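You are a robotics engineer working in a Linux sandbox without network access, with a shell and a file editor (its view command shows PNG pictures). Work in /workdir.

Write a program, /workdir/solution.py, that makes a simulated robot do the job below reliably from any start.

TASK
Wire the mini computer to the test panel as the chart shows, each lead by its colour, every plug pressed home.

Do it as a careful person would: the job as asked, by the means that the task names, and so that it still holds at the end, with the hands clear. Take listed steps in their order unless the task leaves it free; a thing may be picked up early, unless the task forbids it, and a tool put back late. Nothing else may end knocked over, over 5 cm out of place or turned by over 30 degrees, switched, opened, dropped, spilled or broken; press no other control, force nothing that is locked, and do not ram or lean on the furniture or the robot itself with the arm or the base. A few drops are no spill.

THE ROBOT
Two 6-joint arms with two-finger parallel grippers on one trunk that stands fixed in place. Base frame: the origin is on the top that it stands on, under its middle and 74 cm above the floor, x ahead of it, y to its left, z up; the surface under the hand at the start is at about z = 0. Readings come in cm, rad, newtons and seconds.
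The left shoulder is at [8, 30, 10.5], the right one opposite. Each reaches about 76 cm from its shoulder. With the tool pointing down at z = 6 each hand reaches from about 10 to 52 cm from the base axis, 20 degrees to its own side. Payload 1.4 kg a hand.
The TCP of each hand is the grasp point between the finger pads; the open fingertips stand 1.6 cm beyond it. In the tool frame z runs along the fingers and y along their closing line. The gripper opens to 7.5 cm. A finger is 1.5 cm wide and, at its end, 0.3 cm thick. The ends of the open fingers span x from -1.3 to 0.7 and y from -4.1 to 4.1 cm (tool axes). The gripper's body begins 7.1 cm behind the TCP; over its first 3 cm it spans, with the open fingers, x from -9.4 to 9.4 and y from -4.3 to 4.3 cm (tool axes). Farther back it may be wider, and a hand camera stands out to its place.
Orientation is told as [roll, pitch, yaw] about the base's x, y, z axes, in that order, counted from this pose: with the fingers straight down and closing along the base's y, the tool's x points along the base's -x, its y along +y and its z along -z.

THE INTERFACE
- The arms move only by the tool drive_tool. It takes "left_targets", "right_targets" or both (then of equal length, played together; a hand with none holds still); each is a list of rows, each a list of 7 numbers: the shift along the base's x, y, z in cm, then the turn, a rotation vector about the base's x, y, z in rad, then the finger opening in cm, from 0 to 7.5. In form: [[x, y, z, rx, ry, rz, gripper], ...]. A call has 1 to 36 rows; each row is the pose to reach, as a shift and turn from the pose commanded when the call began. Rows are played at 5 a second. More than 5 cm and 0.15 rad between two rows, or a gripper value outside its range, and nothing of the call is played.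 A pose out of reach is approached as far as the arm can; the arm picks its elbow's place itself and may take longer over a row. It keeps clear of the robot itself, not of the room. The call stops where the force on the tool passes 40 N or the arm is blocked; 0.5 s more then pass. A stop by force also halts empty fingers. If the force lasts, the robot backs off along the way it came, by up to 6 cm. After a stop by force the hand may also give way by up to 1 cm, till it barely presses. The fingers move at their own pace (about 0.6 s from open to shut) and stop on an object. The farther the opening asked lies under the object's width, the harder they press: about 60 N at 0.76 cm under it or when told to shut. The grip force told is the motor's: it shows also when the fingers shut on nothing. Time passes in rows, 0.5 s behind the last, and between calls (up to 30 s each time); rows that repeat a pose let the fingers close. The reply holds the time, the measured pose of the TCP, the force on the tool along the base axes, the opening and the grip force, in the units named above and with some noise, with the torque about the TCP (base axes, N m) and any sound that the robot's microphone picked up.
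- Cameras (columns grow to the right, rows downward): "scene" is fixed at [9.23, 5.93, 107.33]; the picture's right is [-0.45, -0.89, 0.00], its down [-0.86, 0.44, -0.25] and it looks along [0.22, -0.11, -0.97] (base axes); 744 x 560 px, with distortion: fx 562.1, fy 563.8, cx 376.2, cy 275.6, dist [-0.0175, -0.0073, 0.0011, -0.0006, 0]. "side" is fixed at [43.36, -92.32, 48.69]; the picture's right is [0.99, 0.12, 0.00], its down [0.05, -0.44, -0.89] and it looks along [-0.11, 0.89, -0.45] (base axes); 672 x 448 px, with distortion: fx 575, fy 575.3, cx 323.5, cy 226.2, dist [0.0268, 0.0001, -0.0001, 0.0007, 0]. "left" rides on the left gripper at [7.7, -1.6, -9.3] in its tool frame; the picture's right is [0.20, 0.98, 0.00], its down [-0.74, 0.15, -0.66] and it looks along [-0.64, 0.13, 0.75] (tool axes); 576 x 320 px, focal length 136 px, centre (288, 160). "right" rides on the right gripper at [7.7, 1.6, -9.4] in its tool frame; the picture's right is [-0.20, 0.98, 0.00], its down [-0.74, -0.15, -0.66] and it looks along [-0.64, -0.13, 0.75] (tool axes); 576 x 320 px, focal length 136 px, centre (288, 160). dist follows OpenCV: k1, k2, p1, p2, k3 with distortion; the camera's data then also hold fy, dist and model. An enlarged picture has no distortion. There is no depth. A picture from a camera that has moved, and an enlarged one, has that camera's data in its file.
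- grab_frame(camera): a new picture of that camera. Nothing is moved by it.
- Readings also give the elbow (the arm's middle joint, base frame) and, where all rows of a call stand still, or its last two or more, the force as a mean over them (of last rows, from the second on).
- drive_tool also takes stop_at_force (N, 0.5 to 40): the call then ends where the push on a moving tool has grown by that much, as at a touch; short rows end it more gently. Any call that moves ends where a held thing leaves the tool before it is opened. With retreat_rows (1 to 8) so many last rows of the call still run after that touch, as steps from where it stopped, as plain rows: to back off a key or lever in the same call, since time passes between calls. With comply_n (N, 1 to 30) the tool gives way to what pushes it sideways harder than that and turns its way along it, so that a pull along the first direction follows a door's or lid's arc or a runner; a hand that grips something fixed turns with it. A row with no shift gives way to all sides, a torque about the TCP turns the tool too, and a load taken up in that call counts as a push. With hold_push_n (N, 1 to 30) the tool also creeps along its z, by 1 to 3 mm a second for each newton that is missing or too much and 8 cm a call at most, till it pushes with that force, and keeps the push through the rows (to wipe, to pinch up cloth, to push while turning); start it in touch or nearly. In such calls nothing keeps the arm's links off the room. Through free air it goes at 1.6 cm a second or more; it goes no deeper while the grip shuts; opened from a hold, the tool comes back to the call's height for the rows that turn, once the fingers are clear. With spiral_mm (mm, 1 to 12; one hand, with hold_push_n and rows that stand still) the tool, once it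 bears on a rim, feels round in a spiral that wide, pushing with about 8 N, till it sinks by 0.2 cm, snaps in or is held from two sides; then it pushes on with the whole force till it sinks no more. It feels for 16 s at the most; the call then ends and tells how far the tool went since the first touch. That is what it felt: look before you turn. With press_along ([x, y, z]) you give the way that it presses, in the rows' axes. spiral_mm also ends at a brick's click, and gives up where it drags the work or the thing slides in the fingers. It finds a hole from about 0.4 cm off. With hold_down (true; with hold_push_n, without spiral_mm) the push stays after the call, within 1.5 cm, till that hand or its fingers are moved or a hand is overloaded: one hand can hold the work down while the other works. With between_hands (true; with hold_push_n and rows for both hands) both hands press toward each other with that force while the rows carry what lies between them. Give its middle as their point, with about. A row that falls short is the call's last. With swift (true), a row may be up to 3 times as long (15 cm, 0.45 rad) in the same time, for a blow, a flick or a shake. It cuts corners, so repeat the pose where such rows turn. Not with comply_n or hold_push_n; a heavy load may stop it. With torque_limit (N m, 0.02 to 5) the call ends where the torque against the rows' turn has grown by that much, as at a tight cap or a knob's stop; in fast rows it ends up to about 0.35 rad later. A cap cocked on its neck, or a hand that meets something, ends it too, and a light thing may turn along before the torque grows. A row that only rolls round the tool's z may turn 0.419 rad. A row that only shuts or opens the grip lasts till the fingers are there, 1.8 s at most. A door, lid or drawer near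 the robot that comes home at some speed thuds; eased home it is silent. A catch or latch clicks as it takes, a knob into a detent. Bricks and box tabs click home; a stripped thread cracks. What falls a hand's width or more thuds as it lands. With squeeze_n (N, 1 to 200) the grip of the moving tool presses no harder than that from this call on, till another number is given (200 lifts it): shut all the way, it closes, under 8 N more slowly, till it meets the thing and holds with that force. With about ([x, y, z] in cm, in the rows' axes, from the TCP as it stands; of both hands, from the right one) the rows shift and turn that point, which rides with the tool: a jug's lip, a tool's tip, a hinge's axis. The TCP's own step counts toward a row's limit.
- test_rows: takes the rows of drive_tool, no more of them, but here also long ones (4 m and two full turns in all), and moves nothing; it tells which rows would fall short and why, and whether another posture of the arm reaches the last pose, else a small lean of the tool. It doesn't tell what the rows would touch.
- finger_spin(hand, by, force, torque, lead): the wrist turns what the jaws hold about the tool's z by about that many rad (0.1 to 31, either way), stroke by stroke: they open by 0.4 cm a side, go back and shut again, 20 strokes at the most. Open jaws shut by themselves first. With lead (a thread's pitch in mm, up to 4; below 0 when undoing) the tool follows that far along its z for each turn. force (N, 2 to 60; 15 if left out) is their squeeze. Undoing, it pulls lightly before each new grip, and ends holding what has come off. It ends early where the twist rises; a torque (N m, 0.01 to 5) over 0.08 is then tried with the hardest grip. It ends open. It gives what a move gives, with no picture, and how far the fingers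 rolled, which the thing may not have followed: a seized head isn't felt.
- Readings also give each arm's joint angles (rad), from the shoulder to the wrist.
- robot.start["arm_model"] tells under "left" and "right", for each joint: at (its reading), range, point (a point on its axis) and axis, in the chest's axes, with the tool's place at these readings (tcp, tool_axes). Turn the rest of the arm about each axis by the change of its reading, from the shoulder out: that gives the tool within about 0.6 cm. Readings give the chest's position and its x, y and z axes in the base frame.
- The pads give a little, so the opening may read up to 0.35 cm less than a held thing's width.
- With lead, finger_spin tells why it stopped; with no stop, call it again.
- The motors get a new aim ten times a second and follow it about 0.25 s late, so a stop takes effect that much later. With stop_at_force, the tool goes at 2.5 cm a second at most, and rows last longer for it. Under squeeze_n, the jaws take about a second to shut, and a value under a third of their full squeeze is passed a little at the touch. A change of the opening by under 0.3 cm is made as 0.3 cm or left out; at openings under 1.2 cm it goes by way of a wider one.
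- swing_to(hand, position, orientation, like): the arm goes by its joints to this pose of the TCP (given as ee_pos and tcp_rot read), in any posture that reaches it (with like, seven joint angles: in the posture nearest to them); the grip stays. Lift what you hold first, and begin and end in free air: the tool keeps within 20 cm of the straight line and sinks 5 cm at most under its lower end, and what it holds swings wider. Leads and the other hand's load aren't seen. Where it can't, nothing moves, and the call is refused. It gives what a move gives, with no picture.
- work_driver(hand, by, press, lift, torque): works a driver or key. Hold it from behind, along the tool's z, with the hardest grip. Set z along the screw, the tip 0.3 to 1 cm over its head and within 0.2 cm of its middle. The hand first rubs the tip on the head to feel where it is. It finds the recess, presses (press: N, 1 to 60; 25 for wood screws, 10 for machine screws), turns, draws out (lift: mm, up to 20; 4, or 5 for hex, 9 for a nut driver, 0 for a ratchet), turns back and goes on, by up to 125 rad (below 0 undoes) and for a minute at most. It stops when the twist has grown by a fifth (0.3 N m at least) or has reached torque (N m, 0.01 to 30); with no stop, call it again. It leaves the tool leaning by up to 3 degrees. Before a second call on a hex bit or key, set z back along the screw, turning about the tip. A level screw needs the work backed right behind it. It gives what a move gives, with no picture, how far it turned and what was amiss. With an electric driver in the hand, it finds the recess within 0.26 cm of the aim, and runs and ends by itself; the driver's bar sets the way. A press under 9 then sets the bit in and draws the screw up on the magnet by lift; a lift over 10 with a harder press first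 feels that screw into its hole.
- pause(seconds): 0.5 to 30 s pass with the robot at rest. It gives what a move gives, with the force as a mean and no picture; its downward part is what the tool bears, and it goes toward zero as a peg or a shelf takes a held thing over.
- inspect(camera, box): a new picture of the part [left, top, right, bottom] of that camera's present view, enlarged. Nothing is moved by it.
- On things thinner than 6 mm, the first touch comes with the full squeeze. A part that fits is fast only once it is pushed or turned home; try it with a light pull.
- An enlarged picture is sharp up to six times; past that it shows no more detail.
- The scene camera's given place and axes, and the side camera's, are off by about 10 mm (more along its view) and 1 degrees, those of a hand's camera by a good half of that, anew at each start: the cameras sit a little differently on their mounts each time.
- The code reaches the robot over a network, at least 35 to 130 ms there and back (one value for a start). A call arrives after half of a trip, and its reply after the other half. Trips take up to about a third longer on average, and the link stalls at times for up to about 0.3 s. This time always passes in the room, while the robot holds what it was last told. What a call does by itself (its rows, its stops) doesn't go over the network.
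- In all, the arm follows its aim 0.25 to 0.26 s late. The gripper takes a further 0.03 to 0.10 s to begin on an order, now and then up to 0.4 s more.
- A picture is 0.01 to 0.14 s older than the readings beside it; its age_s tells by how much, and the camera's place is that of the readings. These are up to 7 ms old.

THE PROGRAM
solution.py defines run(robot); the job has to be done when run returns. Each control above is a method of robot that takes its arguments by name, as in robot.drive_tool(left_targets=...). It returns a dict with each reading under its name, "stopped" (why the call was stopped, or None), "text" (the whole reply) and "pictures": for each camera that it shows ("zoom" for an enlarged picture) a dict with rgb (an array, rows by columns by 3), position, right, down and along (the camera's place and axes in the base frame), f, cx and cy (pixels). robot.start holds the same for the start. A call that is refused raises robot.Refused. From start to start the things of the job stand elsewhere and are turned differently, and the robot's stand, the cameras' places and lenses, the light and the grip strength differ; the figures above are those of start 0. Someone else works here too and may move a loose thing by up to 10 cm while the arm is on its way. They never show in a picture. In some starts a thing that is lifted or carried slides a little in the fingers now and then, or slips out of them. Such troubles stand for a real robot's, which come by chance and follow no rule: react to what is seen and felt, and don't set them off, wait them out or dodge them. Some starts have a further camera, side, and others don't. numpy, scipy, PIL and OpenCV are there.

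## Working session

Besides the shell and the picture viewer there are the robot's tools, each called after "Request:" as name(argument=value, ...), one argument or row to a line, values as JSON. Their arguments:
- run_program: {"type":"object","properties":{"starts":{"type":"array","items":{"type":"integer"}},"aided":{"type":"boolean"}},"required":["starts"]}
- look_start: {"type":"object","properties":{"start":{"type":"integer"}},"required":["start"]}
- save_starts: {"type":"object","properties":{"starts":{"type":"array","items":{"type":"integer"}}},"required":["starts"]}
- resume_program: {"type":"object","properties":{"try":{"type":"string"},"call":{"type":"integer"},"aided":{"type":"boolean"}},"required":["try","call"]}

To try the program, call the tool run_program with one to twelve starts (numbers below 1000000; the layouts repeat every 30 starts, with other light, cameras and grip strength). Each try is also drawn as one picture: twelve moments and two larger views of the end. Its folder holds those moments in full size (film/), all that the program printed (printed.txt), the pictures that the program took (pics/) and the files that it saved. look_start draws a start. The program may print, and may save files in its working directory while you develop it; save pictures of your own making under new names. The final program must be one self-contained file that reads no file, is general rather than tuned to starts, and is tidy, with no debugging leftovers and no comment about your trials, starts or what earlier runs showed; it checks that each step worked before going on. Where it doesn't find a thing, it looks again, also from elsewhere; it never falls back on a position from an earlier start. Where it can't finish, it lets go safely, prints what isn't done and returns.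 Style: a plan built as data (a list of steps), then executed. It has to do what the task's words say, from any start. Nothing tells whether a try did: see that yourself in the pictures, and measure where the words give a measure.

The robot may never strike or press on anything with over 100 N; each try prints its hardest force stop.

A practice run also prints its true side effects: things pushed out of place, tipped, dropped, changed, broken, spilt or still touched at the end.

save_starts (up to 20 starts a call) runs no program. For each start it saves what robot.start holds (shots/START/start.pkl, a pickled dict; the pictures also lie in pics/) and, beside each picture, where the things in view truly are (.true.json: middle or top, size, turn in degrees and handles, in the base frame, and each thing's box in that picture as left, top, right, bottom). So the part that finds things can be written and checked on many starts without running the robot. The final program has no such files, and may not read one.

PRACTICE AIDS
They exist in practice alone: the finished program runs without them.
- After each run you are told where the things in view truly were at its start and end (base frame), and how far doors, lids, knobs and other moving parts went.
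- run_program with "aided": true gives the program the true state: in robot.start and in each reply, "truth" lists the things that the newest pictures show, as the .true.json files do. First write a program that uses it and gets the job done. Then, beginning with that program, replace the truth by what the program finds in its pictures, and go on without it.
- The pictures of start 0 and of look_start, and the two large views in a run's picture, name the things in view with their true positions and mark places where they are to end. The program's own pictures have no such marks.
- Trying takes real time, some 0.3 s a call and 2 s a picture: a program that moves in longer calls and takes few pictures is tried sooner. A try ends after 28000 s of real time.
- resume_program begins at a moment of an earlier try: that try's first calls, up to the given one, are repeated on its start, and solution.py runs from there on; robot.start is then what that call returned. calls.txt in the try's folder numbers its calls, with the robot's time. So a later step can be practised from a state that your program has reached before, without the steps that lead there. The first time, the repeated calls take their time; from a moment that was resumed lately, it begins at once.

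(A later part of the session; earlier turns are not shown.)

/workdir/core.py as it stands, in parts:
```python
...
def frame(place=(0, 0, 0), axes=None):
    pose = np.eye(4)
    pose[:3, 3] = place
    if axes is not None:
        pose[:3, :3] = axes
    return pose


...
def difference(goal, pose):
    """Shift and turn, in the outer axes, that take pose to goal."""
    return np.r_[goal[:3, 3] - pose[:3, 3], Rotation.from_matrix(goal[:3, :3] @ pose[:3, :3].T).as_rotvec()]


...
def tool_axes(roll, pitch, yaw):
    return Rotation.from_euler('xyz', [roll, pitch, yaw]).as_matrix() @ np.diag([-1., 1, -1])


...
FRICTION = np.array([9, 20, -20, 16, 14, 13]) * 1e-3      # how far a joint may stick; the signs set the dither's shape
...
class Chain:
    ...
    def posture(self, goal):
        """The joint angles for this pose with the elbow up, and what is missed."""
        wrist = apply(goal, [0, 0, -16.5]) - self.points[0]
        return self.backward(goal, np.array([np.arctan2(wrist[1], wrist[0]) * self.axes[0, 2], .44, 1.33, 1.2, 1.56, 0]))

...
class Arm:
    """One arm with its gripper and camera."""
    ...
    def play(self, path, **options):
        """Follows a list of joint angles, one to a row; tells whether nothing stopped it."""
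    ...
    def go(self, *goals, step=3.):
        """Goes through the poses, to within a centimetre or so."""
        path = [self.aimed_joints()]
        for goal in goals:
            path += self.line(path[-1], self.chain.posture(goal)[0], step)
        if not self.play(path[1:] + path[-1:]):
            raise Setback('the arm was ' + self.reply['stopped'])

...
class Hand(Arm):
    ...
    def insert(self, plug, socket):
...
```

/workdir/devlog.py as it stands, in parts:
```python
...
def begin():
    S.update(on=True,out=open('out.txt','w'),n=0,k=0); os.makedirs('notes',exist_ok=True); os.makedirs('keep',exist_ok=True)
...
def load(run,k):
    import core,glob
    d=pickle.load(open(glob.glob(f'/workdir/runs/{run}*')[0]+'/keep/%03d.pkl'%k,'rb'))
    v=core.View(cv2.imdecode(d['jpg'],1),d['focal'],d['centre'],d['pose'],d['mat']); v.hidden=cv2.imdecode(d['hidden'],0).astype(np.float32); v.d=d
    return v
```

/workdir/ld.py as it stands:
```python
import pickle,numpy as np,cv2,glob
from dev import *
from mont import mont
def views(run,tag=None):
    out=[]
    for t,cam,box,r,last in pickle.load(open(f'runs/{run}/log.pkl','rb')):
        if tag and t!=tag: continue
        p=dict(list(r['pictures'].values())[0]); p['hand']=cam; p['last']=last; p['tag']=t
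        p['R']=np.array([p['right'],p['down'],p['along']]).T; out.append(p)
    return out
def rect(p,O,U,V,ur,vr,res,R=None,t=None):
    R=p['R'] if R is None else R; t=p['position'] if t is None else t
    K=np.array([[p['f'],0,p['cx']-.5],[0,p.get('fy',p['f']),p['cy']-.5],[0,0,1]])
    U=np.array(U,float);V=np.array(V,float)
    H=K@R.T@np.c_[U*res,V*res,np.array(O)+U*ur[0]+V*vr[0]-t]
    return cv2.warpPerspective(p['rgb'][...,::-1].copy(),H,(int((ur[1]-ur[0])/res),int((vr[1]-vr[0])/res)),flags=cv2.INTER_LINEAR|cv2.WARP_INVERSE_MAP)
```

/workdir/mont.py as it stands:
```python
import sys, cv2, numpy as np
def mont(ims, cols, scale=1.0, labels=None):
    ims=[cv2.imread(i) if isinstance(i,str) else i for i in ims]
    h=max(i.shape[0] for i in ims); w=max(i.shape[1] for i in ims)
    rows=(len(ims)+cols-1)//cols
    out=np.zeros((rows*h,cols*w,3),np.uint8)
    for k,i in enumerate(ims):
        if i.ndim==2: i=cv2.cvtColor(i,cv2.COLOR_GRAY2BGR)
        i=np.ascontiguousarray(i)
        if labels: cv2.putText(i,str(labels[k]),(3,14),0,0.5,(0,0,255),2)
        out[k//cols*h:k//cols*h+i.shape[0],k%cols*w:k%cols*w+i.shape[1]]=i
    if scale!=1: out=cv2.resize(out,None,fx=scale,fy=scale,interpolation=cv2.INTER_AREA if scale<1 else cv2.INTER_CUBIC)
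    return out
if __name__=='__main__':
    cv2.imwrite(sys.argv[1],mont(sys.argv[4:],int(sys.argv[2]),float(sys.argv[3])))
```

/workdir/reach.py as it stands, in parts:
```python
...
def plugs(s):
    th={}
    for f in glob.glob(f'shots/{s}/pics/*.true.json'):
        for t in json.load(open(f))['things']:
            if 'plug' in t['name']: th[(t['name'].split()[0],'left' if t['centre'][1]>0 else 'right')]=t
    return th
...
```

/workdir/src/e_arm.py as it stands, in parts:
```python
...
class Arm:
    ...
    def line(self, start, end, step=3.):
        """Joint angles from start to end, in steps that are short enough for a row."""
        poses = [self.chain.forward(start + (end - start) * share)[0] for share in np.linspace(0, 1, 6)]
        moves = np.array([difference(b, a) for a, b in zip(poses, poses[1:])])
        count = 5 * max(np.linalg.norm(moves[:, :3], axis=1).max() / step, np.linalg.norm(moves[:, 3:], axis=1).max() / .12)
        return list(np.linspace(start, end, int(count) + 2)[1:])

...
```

```bash
cd /workdir; for s in 0 3; do grep -E 'DONE|SETBACK|FAILED|STAGE|^grip|survey [a-z]* \[' runs/016_start$s/out.txt | cut -c1-130 | uniq | head -60; echo; done; grep test runs/016_start3/out.txt | sort | uniq -c | sort -rn | head -4 | cut -c1-260; ls runs/016_start0/film | head -20
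```

```text
survey yellow [(0.79, [21.4, 22.8, 0.6], 89), (0.78, [21.4, 22.8, 0.6], 89)]
STAGE left [-1.95  0.    1.    0.    3.14  0.  ]
grip -0.12 [ 0.05  0.    0.06  0.   -0.19  0.  ]
survey yellow [(0.77, [28.6, 20.2, 0.6], 59), (0.77, [28.6, 20.2, 0.6], 59)]
grip -0.12 [-0.1   0.    0.15  0.    0.04  0.  ]
SETBACK yellow LAN the plug does not go in
survey yellow [(0.81, [26.5, 6.7, 0.6], 0), (0.8, [26.5, 6.7, 0.6], 0)]
grip -0.16 [0.   0.   0.24 0.   0.08 0.  ]
DONE yellow LAN
survey white [(0.87, [28.9, 31.0, 0.5], 89), (0.87, [28.9, 31.0, 0.5], 89)]
grip -0.12 [-0.09  0.    0.17  0.    0.35  0.  ]
DONE white USB B
survey red []
survey red [(0.86, [13.8, 22.8, 0.5], 75), (0.85, [13.8, 22.8, 0.5], 75)]
STAGE left [-1.81 -0.55  1.57 -0.39 -2.92 -0.53]
grip -0.05 [ -0.07   0.5    0.18 -19.51  -2.9   15.97]
survey red [(0.78, [29.3, 19.9, 0.5], 53), (0.77, [29.3, 19.9, 0.5], 53)]
grip -1.6 [ 0.11  0.    0.75  0.   -0.32  0.  ]
SETBACK red USB A the fingers did not close on the plug alone
survey red [(0.84, [28.7, 20.4, 0.5], 53), (0.83, [28.7, 20.4, 0.5], 53)]
grip -0.12 [ 0.06  0.    0.34  0.   -0.01  0.  ]
DONE red USB A
survey green [(0.77, [33.4, 28.9, 0.6], 83), (0.76, [33.4, 28.9, 0.6], 83)]
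grip -0.06 [-0.06  0.    0.24  0.    0.15  0.  ]
DONE green VIDEO
survey black [(0.74, [26.2, 20.9, 0.6], 96), (0.52, [45.8, 2.0, 0.6], -96)]
STAGE left [-1.95  0.    1.03  0.    3.14  0.  ]
grip -1.15 [-0.02  0.    0.2   0.   -0.44  0.  ]
SETBACK black POWER the fingers did not close on the plug alone
survey black [(0.67, [26.2, 21.1, 0.6], 96), (0.5, [45.4, 2.5, 0.6], -105)]
survey black [(0.45, [43.8, 1.9, 0.6], -90), (0.42, [26.8, 21.5, 0.6], 89)]
survey black [(0.46, [8.2, 37.1, 0.6], 96), (0.39, [39.2, 24.2, 0.6], 96)]
survey black [(0.7, [26.4, 21.0, 0.6], 96), (0.38, [40.2, 22.6, 0.6], -105)]
STAGE left [-1.95  0.    1.03  0.    3.14  0.  ]
grip -1.15 [-0.13  0.    0.12  0.    0.49  0.  ]
SETBACK black POWER the fingers did not close on the plug alone
survey black [(0.69, [26.2, 21.1, 0.6], 96), (0.49, [45.3, 2.6, 0.6], -105)]
STAGE left [-1.95  0.    1.03  0.    3.14  0.  ]
grip -1.15 [-0.03  0.    0.1   0.   -0.29  0.  ]
SETBACK black POWER the fingers did not close on the plug alone
survey black [(0.7, [26.2, 21.1, 0.6], 96), (0.49, [45.4, 2.6, 0.6], -105)]
STAGE left [-1.95  0.    1.03  0.    3.14  0.  ]
grip -1.15 [-0.01  0.   -0.05  0.   -0.01  0.  ]
SETBACK black POWER the fingers did not close on the plug alone
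FAILED black POWER
survey black [(0.62, [35.3, -41.7, 0.6], -83), (0.31, [32.9, -50.0, 0.6], -171)]
survey black [(0.75, [35.5, -42.3, 0.6], -83), (0.37, [42.3, -49.9, 0.6], -6)]
SETBACK black SUPPLY the plug is not where it was
survey black [(0.71, [35.4, -42.2, 0.6], -83), (0.33, [33.2, -49.9, 0.6], 180)]
SETBACK black SUPPLY the plug is not where it was
survey black [(0.71, [35.4, -42.2, 0.6], -83), (0.29, [33.5, -49.9, 0.6], 173)]
grip -1.15 [ 0.09  0.   -0.13  0.    0.07  0.  ]
SETBACK black SUPPLY the fingers did not close on the plug alone
survey black [(0.72, [35.4, -42.2, 0.6], -83), (0.72, [35.4, -42.2, 0.6], -83)]
SETBACK black SUPPLY the plug is not where it was
FAILED black SUPPLY
survey green [(0.74, [26.7, -34.6, 0.6], -96), (0.74, [26.7, -34.6, 0.6], -96)]
grip -0.06 [ 0.17  0.    0.12  0.   -0.48  0.  ]
DONE green SCREEN
survey white [(0.69, [38.3, -32.7, 0.5], -96), (0.6, [46.5, -14.7, 0.5], -143)]

survey yellow [(0.8, [30.6, 30.9, 0.6], 81), (0.79, [30.6, 30.9, 0.6], 81)]
grip -0.11 [ 0.01  0.   -0.03  0.    0.12  0.  ]
SETBACK yellow LAN the plug does not go in
survey yellow [(0.84, [27.6, 5.8, 0.6], -15), (0.84, [27.5, 5.9, 0.6], -15)]
grip -0.13 [-0.01  0.    0.17  0.    0.06  0.  ]
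SETBACK yellow LAN the plug does not go in
survey yellow [(0.85, [27.5, 6.9, 0.6], -8), (0.85, [27.5, 6.9, 0.6], -8)]
grip -0.13 [ 0.05  0.    0.32  0.   -0.06  0.  ]
SETBACK yellow LAN the plug does not go in
survey yellow [(0.84, [27.7, 6.7, 0.6], -8), (0.84, [27.7, 6.7, 0.6], -6)]
grip -0.11 [-0.13  0.    0.04  0.    0.12  0.  ]
DONE yellow LAN
survey white [(0.83, [30.6, 22.5, 0.5], 89), (0.82, [30.6, 22.5, 0.5], 89)]
grip -0.13 [ 0.01  0.26  0.39 -0.02 -0.25  8.55]
DONE white USB B
survey red []
survey red [(0.88, [14.6, 28.8, 0.5], 75), (0.88, [14.6, 28.8, 0.5], 75)]
SETBACK red USB A the plug is out of reach
survey red [(0.22, [15.0, 30.2, 0.5], -75)]
survey red []
survey red [(0.88, [14.6, 28.7, 0.5], 75), (0.87, [14.6, 28.8, 0.5], 75)]
SETBACK red USB A the plug is out of reach
survey red [(0.22, [15.0, 30.1, 0.5], -75)]
survey red []
survey red [(0.87, [14.6, 28.7, 0.5], 75), (0.87, [14.6, 28.7, 0.5], 75)]
SETBACK red USB A the plug is out of reach
survey red [(0.21, [15.1, 30.1, 0.5], -75)]
survey red []
survey red [(0.88, [14.6, 28.7, 0.5], 75), (0.88, [14.6, 28.7, 0.5], 75)]
SETBACK red USB A the plug is out of reach
FAILED red USB A
survey green [(0.74, [43.2, 3.1, 0.6], 0), (0.73, [43.1, 3.1, 0.6], 0)]
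SETBACK green VIDEO the plug is out of reach
survey green [(0.74, [43.1, 3.2, 0.6], 0), (0.74, [43.2, 3.2, 0.6], 0)]
SETBACK green VIDEO the plug is out of reach
survey green [(0.74, [43.0, 3.3, 0.6], 0), (0.74, [43.0, 3.3, 0.6], 0)]
SETBACK green VIDEO the plug is out of reach
survey green [(0.74, [43.0, 3.2, 0.6], 0), (0.74, [43.0, 3.2, 0.6], 0)]
SETBACK green VIDEO the plug is out of reach
FAILED green VIDEO
survey black [(0.46, [17.2, 49.2, 0.6], 173), (0.37, [31.9, 38.7, 0.6], 83)]
survey black [(0.55, [31.9, 38.9, 0.6], 89), (0.54, [31.9, 38.9, 0.6], 89)]
survey black [(0.4, [6.5, 41.1, 0.6], 119), (0.4, [31.5, 34.4, 0.6], 96)]
survey black [(0.64, [32.0, 38.4, 0.6], 89), (0.42, [40.5, 12.0, 0.6], -98)]
survey black [(0.51, [13.7, 49.7, 0.6], 173), (0.5, [31.7, 49.5, 0.6], 6)]
survey black [(0.72, [32.0, 38.3, 0.6], 89), (0.71, [32.0, 38.3, 0.6], 89)]
SETBACK black POWER the plug is not where it was
survey black [(0.44, [16.0, 49.1, 0.6], 173), (0.39, [31.8, 33.5, 0.6], 96)]
survey black [(0.47, [31.9, 38.7, 0.6], 89), (0.46, [31.9, 38.7, 0.6], 89)]
survey black [(0.44, [6.6, 41.2, 0.6], 119), (0.42, [32.1, 48.9, 0.6], 6)]
survey black [(0.67, [32.0, 38.3, 0.6], 89), (0.39, [22.0, 48.6, 0.6], 173)]
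survey black [(0.49, [13.3, 49.7, 0.6], 173), (0.46, [31.7, 49.5, 0.6], 6)]
survey black [(0.64, [32.0, 38.4, 0.6], 89), (0.64, [32.0, 38.4, 0.6], 89)]
survey black [(0.5, [32.9, 49.3, 0.6], 173), (0.49, [23.5, 49.4, 0.6], 173)]
SETBACK black POWER the plug is not where it was
survey black [(0.46, [32.0, 39.0, 0.6], 81), (0.44, [16.6, 49.1, 0.6], 173)]
survey black [(0.54, [31.8, 38.7, 0.6], 89), (0.53, [31.8, 38.8, 0.6], 89)]
survey black [(0.47, [28.9, 49.0, 0.6], 6), (0.46, [32.2, 48.9, 0.6], 6)]
survey black [(0.67, [31.9, 38.3, 0.6], 89), (0.67, [31.9, 38.3, 0.6], 89)]
survey black [(0.61, [31.7, 38.8, 0.6], 89), (0.6, [31.7, 38.8, 0.6], 89)]

     18   test every row is in reach
      8   test left hand would fall short: row 4, 5, 6 (row 4: the arm would meet the robot's body; short by 1.3 cm and 0.227 rad; no clear posture reaches the last pose from here; it does with the tool turned by [0
      6   test left hand would fall short: row 3, 4, 5 (row 3: the arm would meet the robot's body; short by 2.5 cm and 0.297 rad; no clear posture reaches the last pose from here)
      6   test left hand would fall short: row 3, 4, 5 (row 3: the arm would meet the robot's body; short by 1.1 cm and 0.122 rad; no clear posture reaches the last pose from here)
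00_0s.png
01_22s.png
02_63s.png
03_87s.png
04_129s.png
05_162s.png
06_230s.png
07_291s.png
08_410s.png
09_510s.png
10_668s.png
11_732s.png
```

View /workdir/runs/016_start0/film.png

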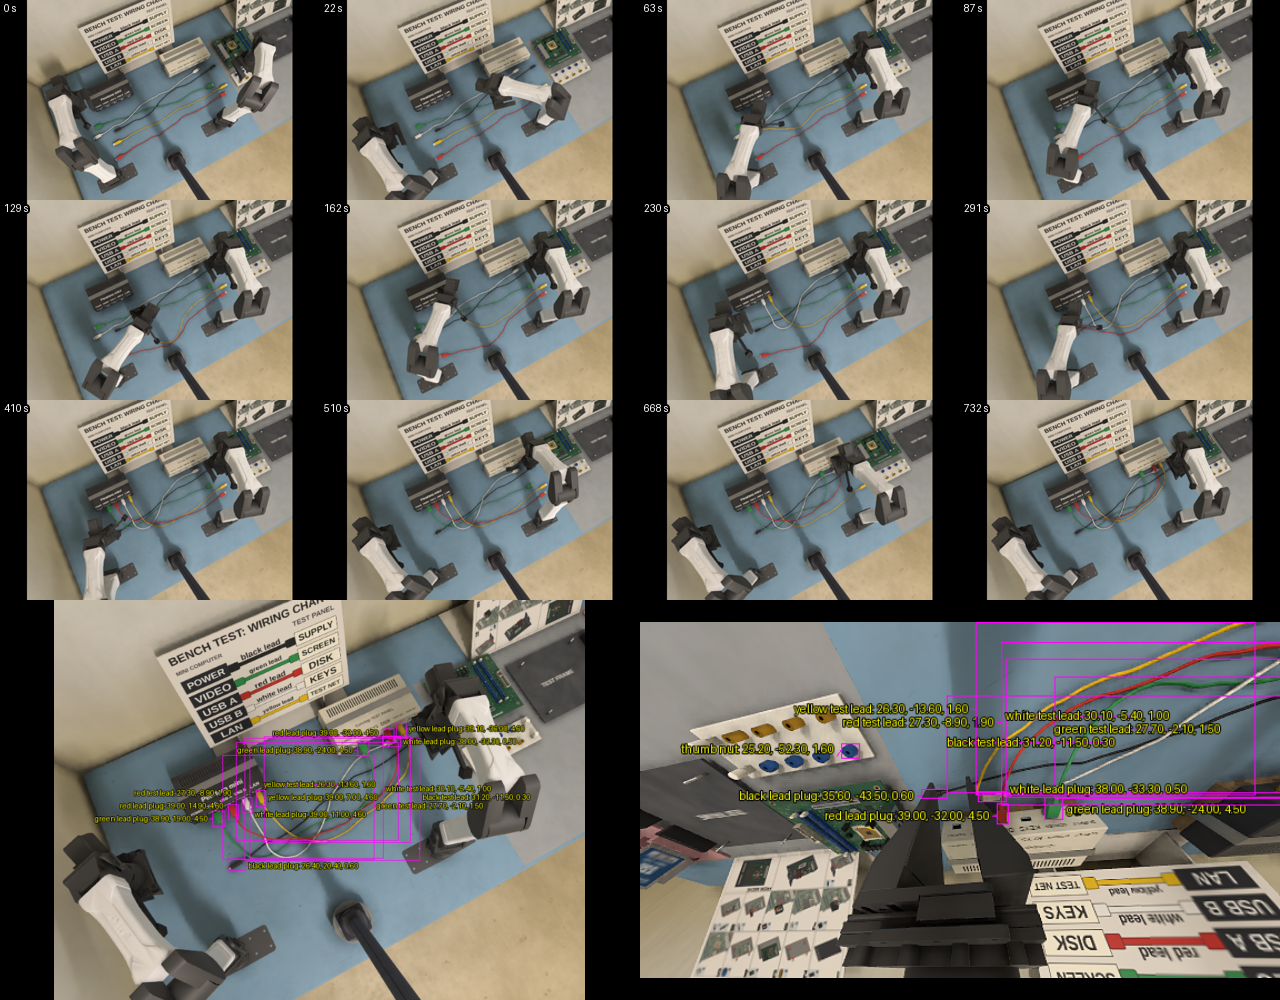

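```bash
cd /workdir; grep -E '^(tip|held|lying|DONE|SETB|grip)|snap|click' runs/016_start3/out.txt | cut -c1-150 | sed -n 1,32p; grep -n -B1 -E '^lying' runs/016_start0/out.txt | grep -A1 black | cut -c1-120 | grep -v '^--' | head -24
```

```text
lying 0.899 0.986 [30.49 30.97  0.8 ] [ 0.63 -0.24 81.26]
lying 0.885 0.966 [30.34 30.79  0.78] [ 1.06 -0.47 80.83]
grip -0.11 [ 0.01  0.   -0.03  0.    0.12  0.  ]
held 0.643 [ 0.16 -0.01 -0.08  0.75 -0.29  0.39]
tip 11 [-2.74  0.6   0.12  1.59  0.39  1.23]
tip 10 [-0.8   0.07 -0.06  0.47 -0.13  0.03]
tip 10 [-0.18  0.25  0.19  0.32  0.13  0.3 ]
tip 10 [-0.68  0.27 -0.23  0.24  0.31  0.41]
tip 10 [-0.9  -0.04 -0.11  0.19  0.16  0.07]
tip 11 [-0.77 -0.13  0.08  0.06 -0.07 -0.1 ]
tip 11 [-0.73 -0.08  0.07  0.11 -0.07 -0.09]
tip 10 [-0.18  0.04  0.52 -0.13 -0.59  0.18]
tip 10 [-0.81  0.15 -0.11  0.18 -0.1   0.2 ]
tip 10 [-0.73  0.09  0.06  0.06 -0.12  0.23]
tip 10 [-0.17 -0.21  0.62 -0.15 -0.28 -0.18]
tip 11 [-0.61  0.05  0.22 -0.01 -0.1   0.17]
tip 10 [-0.83  0.24  0.01  0.19  0.2   0.17]
tip 11 [-0.72 -0.05  0.26 -0.06 -0.18  0.03]
tip 11 [-0.7  -0.05  0.27 -0.1  -0.13  0.19]
tip 11 [-0.75 -0.16  0.18 -0.17 -0.24 -0.06]
tip 10 [-0.1  -0.12  0.17  0.12 -0.37 -0.1 ]
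tip 10 [-0.05 -0.1   0.14  0.23 -0.21 -0.1 ]
held 0.786 [ 0.06 -0.01 -0.    0.11 -1.19 -0.56]
tip 10 [ 0.02 -0.11  0.16  0.41 -1.45 -0.78]
SETBACK yellow LAN the plug does not go in
lying 0.868 0.986 [28.02  5.44  0.91] [  0.69  -3.23 -12.57]
lying 0.898 0.967 [27.88  5.5   0.91] [  0.73  -4.59 -12.78]
grip -0.13 [-0.01  0.    0.17  0.    0.06  0.  ]
held 0.741 [-0.01 -0.   -0.1   0.89  1.21  0.21]
tip 11 [-3.47  0.24 -0.31  1.93  1.45  0.17]
tip 11 [-0.89 -0.09  0.14  0.21 -0.41 -0.01]
tip 11 [-0.71  0.15  0.06  0.19 -0.01  0.21]
394-  note 82 plug black 0.59 keep 86
395:lying 0.73 0.588 [27.02 18.84  3.65] [-2.29  7.55 97.98]
397-  note 83 plug black 0.47 keep 87
398:lying 0.697 0.472 [27.04 18.69  3.83] [-2.5   7.94 97.84]
421-  note 88 plug black 0.47 keep 92
422:lying 0.745 0.473 [27.09 18.99  3.67] [-7.6  11.2  98.31]
424-  note 89 plug black 0.48 keep 93
425:lying 0.699 0.479 [26.73 19.07  3.41] [-6.36  6.6  96.98]
439-  note 91 plug black 0.59 keep 95
440:lying 0.729 0.59 [27.03 18.89  3.76] [-1.93 10.17 98.5 ]
442-  note 92 plug black 0.52 keep 96
443:lying 0.689 0.525 [26.96 19.01  3.7 ] [ 0.98  9.86 98.51]
457-  note 94 plug black 0.51 keep 98
458:lying 0.719 0.505 [27.06 18.88  3.87] [-5.61 11.88 97.94]
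460-  note 95 plug black 0.59 keep 99
461:lying 0.705 0.593 [26.71 19.23  3.22] [ 2.16  9.01 97.69]
479-  note 98 plug black 0.41 keep 102
480:lying 0.742 0.407 [ 36.1  -39.66   3.36] [  1.08   8.21 -85.59]
489-  note 100 plug black 0.49 keep 104
490:lying 0.75 0.489 [ 36.06 -39.67   3.25] [  1.19   7.17 -84.94]
492-  note 101 plug black 0.36 keep 105
493:lying 0.643 0.364 [ 36.3  -38.75   3.69] [ -0.15   2.58 -83.7 ]
502-  note 103 plug black 0.52 keep 107
503:lying 0.752 0.517 [ 36.03 -39.5    3.45] [ -2.48   8.83 -85.88]
```

```bash
cd /workdir; python3 - <<'EOF'
import cv2,numpy as np,devlog
from mont import mont
ims=[cv2.imread(f'runs/016_start0/notes/{i:03d}.jpg') for i in (83,101)]+[cv2.imread(f'runs/016_start3/notes/{i:03d}.jpg') for i in (5,8)]
ims=[(255*(i/255.)**.6).astype(np.uint8) for i in ims]
cv2.imwrite('v/a.png',mont(ims,2,1.3))
EOF
grep -E 'play|^tip' runs/016_start3/out.txt | sed -n 20,44p | cut -c1-130
```

```text
  play left 18 t 56.3 at [35.81  6.88  5.67] err [-0.14  0.09 -0.24  0.4   0.15 -0.19] F [0.6, -0.2, -0.7] gap 1.34  
tip 10 [-0.8   0.07 -0.06  0.47 -0.13  0.03]
  play left 8 t 58.7 at [36.44  7.04  5.94] err [-0.4   0.31 -0.09  0.59  0.33  0.  ] F [-0.7, 1.2, -0.3] gap 1.34  
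tip 10 [-0.18  0.25  0.19  0.32  0.13  0.3 ]
  play left 16 t 62.6 at [35.9   6.94  5.56] err [-0.1   0.17 -0.42  0.46  0.64 -0.04] F [0.5, -0.5, -0.2] gap 1.34  
tip 10 [-0.68  0.27 -0.23  0.24  0.31  0.41]
  play left 11 t 65.6 at [35.7   6.72  5.65] err [-0.21  0.16 -0.53  0.46  0.6   0.  ] F [-0.8, 1.0, -1.0] gap 1.34  
tip 10 [-0.9  -0.04 -0.11  0.19  0.16  0.07]
  play left 9 t 68.2 at [35.85  6.68  5.82] err [-0.15  0.08 -0.5   0.46  0.56 -0.05] F [-1.0, 0.9, -1.2] gap 1.34  
tip 11 [-0.77 -0.13  0.08  0.06 -0.07 -0.1 ]
  play left 12 t 71.4 at [35.89  6.77  5.84] err [-0.11  0.11 -0.45  0.47  0.55 -0.25] F [0.5, -0.4, -1.9] gap 1.34  
tip 11 [-0.73 -0.08  0.07  0.11 -0.07 -0.09]
  play left 8 t 73.7 at [36.46  6.88  6.23] err [-0.36  0.2  -0.09  0.3   0.15  0.03] F [-3.5, 2.7, -1.8] gap 1.34  
tip 10 [-0.18  0.04  0.52 -0.13 -0.59  0.18]
  play left 16 t 77.7 at [35.83  6.96  5.65] err [-0.18  0.23 -0.59  0.49  0.55 -0.08] F [0.2, 1.3, -1.1] gap 1.34  
tip 10 [-0.81  0.15 -0.11  0.18 -0.1   0.2 ]
  play left 11 t 80.7 at [35.85  6.8   5.81] err [-0.18  0.18 -0.56  0.46  0.3  -0.04] F [-0.6, 1.5, -0.9] gap 1.34  
tip 10 [-0.73  0.09  0.06  0.06 -0.12  0.23]
  play left 8 t 83.0 at [36.45  6.66  6.36] err [-0.37  0.15 -0.06  0.27  0.29 -0.09] F [-3.3, 1.9, -1.7] gap 1.34  
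tip 10 [-0.17 -0.21  0.62 -0.15 -0.28 -0.18]
  play left 16 t 87.0 at [35.96  6.77  5.96] err [-0.12  0.11 -0.39  0.35  0.35 -0.1 ] F [0.0, -0.1, -1.2] gap 1.34  
tip 11 [-0.61  0.05  0.22 -0.01 -0.1   0.17]
  play left 11 t 90.0 at [35.76  6.95  5.79] err [-0.19  0.36 -0.45  0.46  0.55  0.1 ] F [-1.1, 0.4, -0.3] gap 1.34  
tip 10 [-0.83  0.24  0.01  0.19  0.2   0.17]
  play left 9 t 92.5 at [35.9   6.72  6.01] err [-0.1   0.29 -0.26  0.27  0.36  0.07] F [-0.3, -0.2, -0.3] gap 1.34  
```

View /workdir/v/a.png

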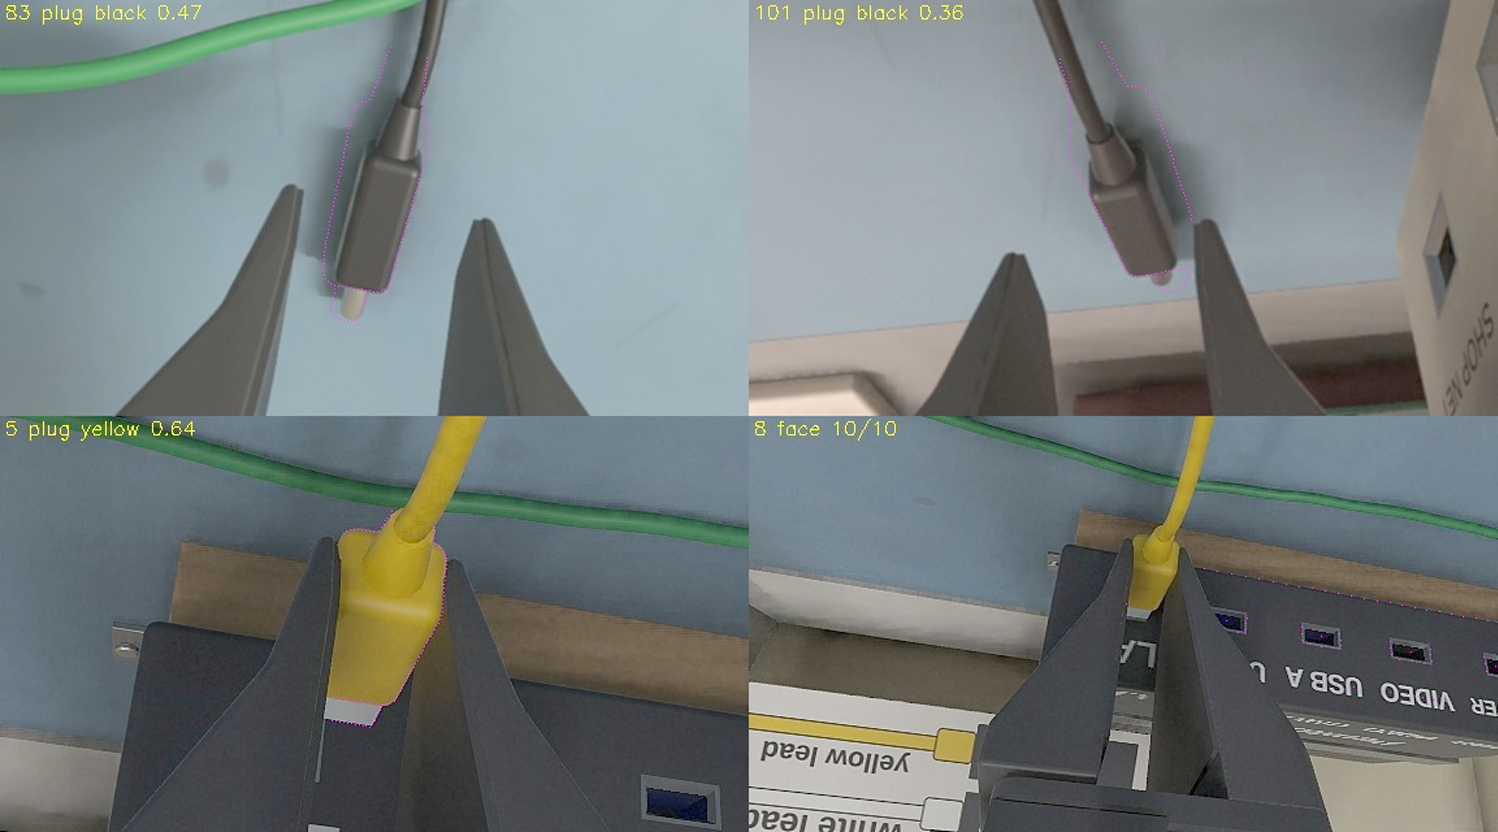

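```bash
cd /workdir; cat > solution.py <<'EOF'
import sys; sys.path.insert(0,'/workdir')
import devlog,pickle
from core import *
def run(robot):
    devlog.begin(); out=[]
    for name,y in(('left',9),('right',-30)):
        a=Arm(robot,name); a.opening=1.5
        G=frame([33,y,7],tool_axes(0,-.46,0)); a.go(frame([30,a.side*30,13],tool_axes(0,0,0)),G); q=a.chain.posture(G)[0]
        alt=lambda s:[x*(-1)**k for k,x in enumerate(s)]
        V={'2.3-.8/13':alt(np.linspace(2.3,.8,13)),'3.2-1/18':alt(np.linspace(3.2,1,18)),'3-1.4/9':alt(np.linspace(3,1.4,9)),'slow1.7-.6/10':np.repeat(alt(np.linspace(1.7,.6,10)),2),'3.6-.8/30':alt(np.linspace(3.6,.8,30))}
        for vn,s in V.items():
            for d in([-1,0,0],[0,.7,.7],[-.6,-.7,-.7]):
                q0=a.chain.posture(frame(d)@G)[0]
                a.play([q0+FRICTION*x for x in(2.5,-2.5,2,-1.5,0,0)]+[q+FRICTION*x for x in s]+[q])
                out.append((name,vn,a.joints-q,difference(a.pose,G)))
        a.go(frame([26,a.side*38,13],tool_axes(0,0,0)))
    pickle.dump(out,open('o.pkl','wb'))
EOF
```

```text
(no output)
```

Request:
run_program(
  starts=[3,7],
)

```text
start 3: the program ran to its end; ended at 182 s after 40 calls; force stops 0; side effects: none; picture: runs/017_start3/film.png
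truly, at the start (base frame, cm): black test lead middle [31.9, 6.3, 0.3]; black lead plug middle [31.7, 38.5, 0.6], turned 0.0 degrees; black lead plug middle [31.7, -25.9, 0.6], turned -179.0 degrees; green test lead middle [37.5, 2.3, 0.3]; green lead plug middle [38.8, 34.7, 0.6], turned -2.0 degrees; green lead plug middle [36.3, -30.0, 0.6], turned 178.0 degrees; red test lead middle [16.3, -1.7, 0.2]; red lead plug middle [14.9, 30.8, 0.5], turned 2.0 degrees; red lead plug middle [17.7, -34.1, 0.5], turned -178.0 degrees; white test lead middle [30.2, -9.7, 0.3]; white lead plug middle [30.6, 22.7, 0.7], turned -3.0 degrees; white lead plug middle [30.8, -42.0, 0.5], turned 180.0 degrees; yellow test lead middle [25.9, -1.0, 0.3]; yellow lead plug middle [30.4, 31.1, 0.6], turned -9.0 degrees; yellow lead plug middle [21.4, -33.2, 0.6], turned 172.0 degrees; thumb nut middle [25.2, -52.3, 1.6], turned 180.0 degrees
truly, at the end (base frame, cm): black test lead middle [31.9, 6.3, 0.3]; black lead plug middle [31.7, 38.5, 0.6], turned 0.0 degrees; black lead plug middle [31.7, -25.9, 0.6], turned -179.0 degrees; green test lead middle [37.5, 2.3, 0.3]; green lead plug middle [38.8, 34.7, 0.6], turned -2.0 degrees; green lead plug middle [36.3, -30.0, 0.6], turned 178.0 degrees; red test lead middle [16.3, -1.7, 0.2]; red lead plug middle [14.9, 30.8, 0.5], turned 2.0 degrees; red lead plug middle [17.7, -34.1, 0.5], turned -178.0 degrees; white test lead middle [30.2, -9.7, 0.3]; white lead plug middle [30.6, 22.7, 0.7], turned -3.0 degrees; white lead plug middle [30.8, -42.0, 0.5], turned 180.0 degrees; yellow test lead middle [25.9, -1.0, 0.3]; yellow lead plug middle [30.4, 31.1, 0.6], turned -9.0 degrees; yellow lead plug middle [21.4, -33.2, 0.6], turned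 172.0 degrees; thumb nut middle [25.2, -52.3, 1.6], turned 180.0 degrees

start 7: the program ran to its end; ended at 183 s after 40 calls; force stops 0; side effects: none; picture: runs/017_start7/film.png
truly, at the start (base frame, cm): black test lead middle [24.5, -1.3, 0.3]; black lead plug middle [24.6, 31.0, 0.6], turned 1.0 degrees; black lead plug middle [26.0, -33.6, 0.6], turned -179.0 degrees; green test lead middle [36.5, 3.3, 0.3]; green lead plug middle [38.2, 35.6, 0.6], turned -3.0 degrees; green lead plug middle [34.8, -29.0, 0.6], turned 177.0 degrees; red test lead middle [16.3, -1.4, 0.2]; red lead plug middle [18.9, 31.0, 0.5], turned -5.0 degrees; red lead plug middle [13.6, -33.7, 0.5], turned 175.0 degrees; white test lead middle [33.3, -11.0, 0.3]; white lead plug middle [38.7, 21.0, 0.5], turned -14.0 degrees; white lead plug middle [29.4, -43.2, 0.5], turned 173.0 degrees; yellow test lead middle [25.0, -1.1, 0.3]; yellow lead plug middle [31.8, 30.4, 0.6], turned -12.0 degrees; yellow lead plug middle [20.8, -32.1, 0.6], turned -167.0 degrees; wiring chart middle [61.2, -10.6, 17.9], turned -89.0 degrees
truly, at the end (base frame, cm): black test lead middle [24.5, -1.3, 0.3]; black lead plug middle [24.6, 31.0, 0.6], turned 1.0 degrees; black lead plug middle [26.0, -33.6, 0.6], turned -179.0 degrees; green test lead middle [36.5, 3.3, 0.3]; green lead plug middle [38.2, 35.6, 0.6], turned -3.0 degrees; green lead plug middle [34.8, -29.0, 0.6], turned 177.0 degrees; red test lead middle [16.3, -1.4, 0.2]; red lead plug middle [18.9, 31.0, 0.5], turned -5.0 degrees; red lead plug middle [13.6, -33.7, 0.5], turned 175.0 degrees; white test lead middle [33.3, -11.0, 0.3]; white lead plug middle [38.7, 21.0, 0.5], turned -14.0 degrees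; white lead plug middle [29.4, -43.2, 0.5], turned 173.0 degrees; yellow test lead middle [25.0, -1.1, 0.3]; yellow lead plug middle [31.8, 30.4, 0.6], turned -12.0 degrees; yellow lead plug middle [20.8, -32.1, 0.6], turned -167.0 degrees; thumb nut middle [25.2, -52.3, 1.6], turned 180.0 degrees
```

```bash
cd /workdir; python3 - <<'EOF'
import pickle,numpy as np
np.set_printoptions(precision=1,suppress=True,linewidth=200)
for s in (3,7):
    o=pickle.load(open(f'runs/017_start{s}/o.pkl','rb'))
    for i in range(0,len(o),3):
        q=np.array([x[2] for x in o[i:i+3]])*1e3; d=np.array([x[3][:3] for x in o[i:i+3]])*10
        print(s,o[i][0][0],'%-14s'%o[i][1],'mean',q.mean(0),'ptp',np.ptp(q,axis=0),'mm',d.mean(0),np.ptp(d,axis=0))
EOF
```

```text
3 l 2.3-.8/13      mean [ 1.6  4.7  4.4 -2.8  1.6  0.6] ptp [4.1 4.7 6.5 3.7 5.7 2.6] mm [-0.8  0.3 -2.6] [1.2 1.1 0.1]
3 l 3.2-1/18       mean [-0.6 -0.9  8.1 -4.  -1.5 -2.9] ptp [4.8 6.6 6.5 2.7 2.5 3.2] mm [-1.1  1.1 -1.9] [2.2 1.  0.6]
3 l 3-1.4/9        mean [ 0.6  0.4  4.3 -0.8 -0.1 -0.4] ptp [3.1 7.2 1.5 2.1 3.7 4.6] mm [-1.   0.6 -1.4] [0.1 0.7 1.9]
3 l slow1.7-.6/10  mean [-0.7 -0.7  2.3 -1.5  0.  -1.2] ptp [4.2 1.3 6.3 6.8 4.3 8.9] mm [-0.1  0.4 -0.4] [2.3 1.9 1.8]
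3 l 3.6-.8/30      mean [ 2.   1.7  3.4 -1.  -1.5 -0.9] ptp [1.3 3.8 1.1 3.8 1.3 0.6] mm [-1.2 -0.1 -1.5] [0.5 0.8 1.1]
3 r 2.3-.8/13      mean [ 1.   3.4  0.5  2.4  1.8 -1.2] ptp [2.4 3.4 4.4 4.3 4.2 4.9] mm [-0.8 -0.1 -1.2] [2.1 1.2 0.8]
3 r 3.2-1/18       mean [ 2.8  1.   1.8 -0.1  2.7  0.1] ptp [2.1 5.6 5.2 5.1 1.3 2.8] mm [-0.5  0.3 -0.8] [0.5 0.8 2. ]
3 r 3-1.4/9        mean [ 1.7  5.5 -0.2  2.4  3.5  1. ] ptp [4.4 7.1 1.6 1.3 1.  2.1] mm [-0.7 -0.1 -1.5] [0.3 1.1 1.5]
3 r slow1.7-.6/10  mean [ 1.8  1.3  1.4  2.6  3.  -1.3] ptp [2.8 3.9 1.5 4.6 2.8 0.5] mm [-1.1 -0.1 -0.9] [0.8 0.7 0.9]
3 r 3.6-.8/30      mean [ 0.2 -1.8  1.7  0.8  1.1 -3.1] ptp [ 0.7 12.4  8.2  3.5  0.4  2.1] mm [-0.6 -0.3 -0.1] [1.3 0.1 0.7]
7 l 2.3-.8/13      mean [ 0.9  1.5  6.6 -1.4  2.1  2.5] ptp [0.7 2.4 1.2 5.2 3.9 7.1] mm [-1.2  1.  -2.3] [0.9 0.9 0.6]
7 l 3.2-1/18       mean [ 1.5  1.7  3.2 -0.9  1.1  1. ] ptp [0.6 3.4 3.4 2.3 0.9 2.6] mm [-0.8  0.2 -1.4] [0.3 0.1 0.3]
7 l 3-1.4/9        mean [ 2.5  1.9  2.9 -0.8  2.2  0.8] ptp [3.5 2.8 2.2 3.3 6.  5. ] mm [-0.9  0.1 -1.4] [0.1 0.4 0.7]
7 l slow1.7-.6/10  mean [-1.3  0.4  5.5 -1.2 -4.1 -2.2] ptp [0.8 1.5 1.  1.7 1.8 2.6] mm [-1.2  0.8 -1.8] [0.1 0.1 0.5]
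7 l 3.6-.8/30      mean [ 0.4  1.1  5.9 -3.1 -1.1 -0.6] ptp [0.8 2.  5.4 1.5 1.1 1.1] mm [-1.   0.5 -2. ] [0.9 0.8 0.9]
7 r 2.3-.8/13      mean [ 0.5  1.2  0.9  3.2  1.4 -0.5] ptp [ 2.7  2.5  2.9 10.1  2.5  3.1] mm [-1.1 -0.1 -0.8] [2.4 0.3 1.3]
7 r 3.2-1/18       mean [ 0.7  0.1  3.2 -0.3  1.4 -0.6] ptp [3.1 2.3 0.9 1.4 3.5 1. ] mm [-0.9 -0.1 -1. ] [0.5 0.4 0.2]
7 r 3-1.4/9        mean [1.4 4.9 1.5 2.8 2.7 0.7] ptp [1.3 3.7 3.2 8.2 0.6 2.9] mm [-1.3 -0.  -1.9] [1.1 0.4 0.6]
7 r slow1.7-.6/10  mean [0.4 0.3 0.2 2.5 2.4 2.1] ptp [4.7 2.2 3.  1.7 2.7 1.5] mm [-0.7 -0.2 -0.3] [0.6 0.9 1.1]
7 r 3.6-.8/30      mean [ 0.4 -3.2  4.6 -2.3 -0.5  0.3] ptp [6.1 2.7 1.2 1.7 8.  2. ] mm [-0.7  0.2 -0.5] [0.6 0.5 0.3]
```

```bash
cd /workdir; cat > lay.py <<'EOF'
from reach import plugs
import numpy as np,cv2
from mont import mont
COL={'black':(0,0,0),'green':(0,160,0),'red':(0,0,230),'white':(255,255,255),'yellow':(0,220,240)}
ims=[]
for s in range(30):
    im=np.full((140,380,3),(190,160,120),np.uint8); P=plugs(s); px=lambda x,y:(int((48-y)*3.7),int((47-x)*3.7))
    cv2.rectangle(im,px(47,26.2),px(40.6,5),(60,60,60),-1); cv2.rectangle(im,px(47,-17),px(40.6,-42.2),(200,215,220),-1)
    for y in(30,-30): cv2.circle(im,px(6,y),20,(30,30,30),-1)
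    for c in COL:
        e=[P.get((c,h)) for h in('left','right')]
        if all(e): cv2.line(im,px(*e[0]['centre'][:2]),px(*e[1]['centre'][:2]),COL[c],1,16)
        for t in e:
            if t: a=np.radians(t['yaw']+90); d=np.array([np.cos(a),np.sin(a)])*2.5; q=np.array(t['centre'][:2]); cv2.line(im,px(*(q-d)),px(*(q+d)),COL[c],4)
    ims.append(im)
    near=[(c,h[0],t['centre'][:2]) for (c,h),t in P.items() if t['centre'][0]>36 and(2<t['centre'][1]<30 or -45<t['centre'][1]<-14)]
    base=[(c,h[0],t['centre'][:2]) for (c,h),t in P.items() if np.hypot(t['centre'][0]-6,abs(t['centre'][1])-30)<11]
    up=[(c,h[0],t['centre'],t['tilt']) for (c,h),t in P.items() if t['centre'][2]>.65]
    print(s,*[f'{c[0]}{h}{x}' for c,h,x in near],'|',*[f'{c[0]}{h}{x}' for c,h,x in base],'|',*[f'{c[0]}{h}{x[2]},{t}' for c,h,x,t in up])
cv2.imwrite('v/a.png',mont(ims,4,1,list(range(30))))
EOF
python3 lay.py
```

```text
0 wr[37.9, -33.3] | rl[14.5, 24.8] |
1 wr[36.7, -40.9] | rl[16.7, 27.6] rr[11.9, -37.2] |
2 | |
3 gr[36.3, -30.0] | rl[14.9, 30.8] | wl0.7,90
4 | br[11.9, -32.0] rl[12.8, 25.8] |
5 gr[36.9, -41.8] | |
6 gr[37.3, -30.5] wl[36.1, 21.9] | |
7 wl[38.7, 21.0] | rr[13.6, -33.7] |
8 | rr[12.6, -22.2] |
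9 wr[38.7, -31.3] | rl[10.9, 21.9] |
10 | rr[11.5, -27.3] yl[11.8, 24.1] |
11 wl[37.9, 20.2] wr[37.5, -44.7] | |
12 gr[36.2, -29.8] | |
13 wl[38.5, 24.8] wr[37.5, -40.1] | | yl0.7,91
14 wl[38.2, 22.5] | |
15 gr[38.0, -33.9] wl[37.3, 21.1] | |
16 gr[38.0, -32.4] wl[36.8, 17.7] | rr[12.8, -28.4] |
17 br[38.6, -26.3] wl[36.6, 20.2] | rr[16.2, -26.1] yl[15.3, 24.7] |
18 gr[38.6, -25.0] | rl[13.1, 30.5] rr[15.9, -34.3] |
19 | rl[13.5, 27.3] |
20 wl[39.2, 14.3] yr[36.2, -34.2] | bl[14.1, 23.2] |
21 | br[13.0, -37.5] |
22 br[36.5, -39.8] | rl[14.4, 36.7] rr[14.9, -28.2] |
23 wl[38.8, 18.9] | |
24 | br[16.2, -31.7] |
25 br[38.4, -29.0] wl[37.8, 22.7] | |
26 | rr[11.8, -24.2] |
27 | | gr0.8,92
28 gr[37.3, -34.4] wl[38.0, 19.2] | |
29 br[38.2, -26.2] gl[41.7, 29.6] gr[38.4, -35.0] wl[37.3, 22.6] | rl[13.0, 25.8] rr[11.9, -39.1] | gl0.8,91
```

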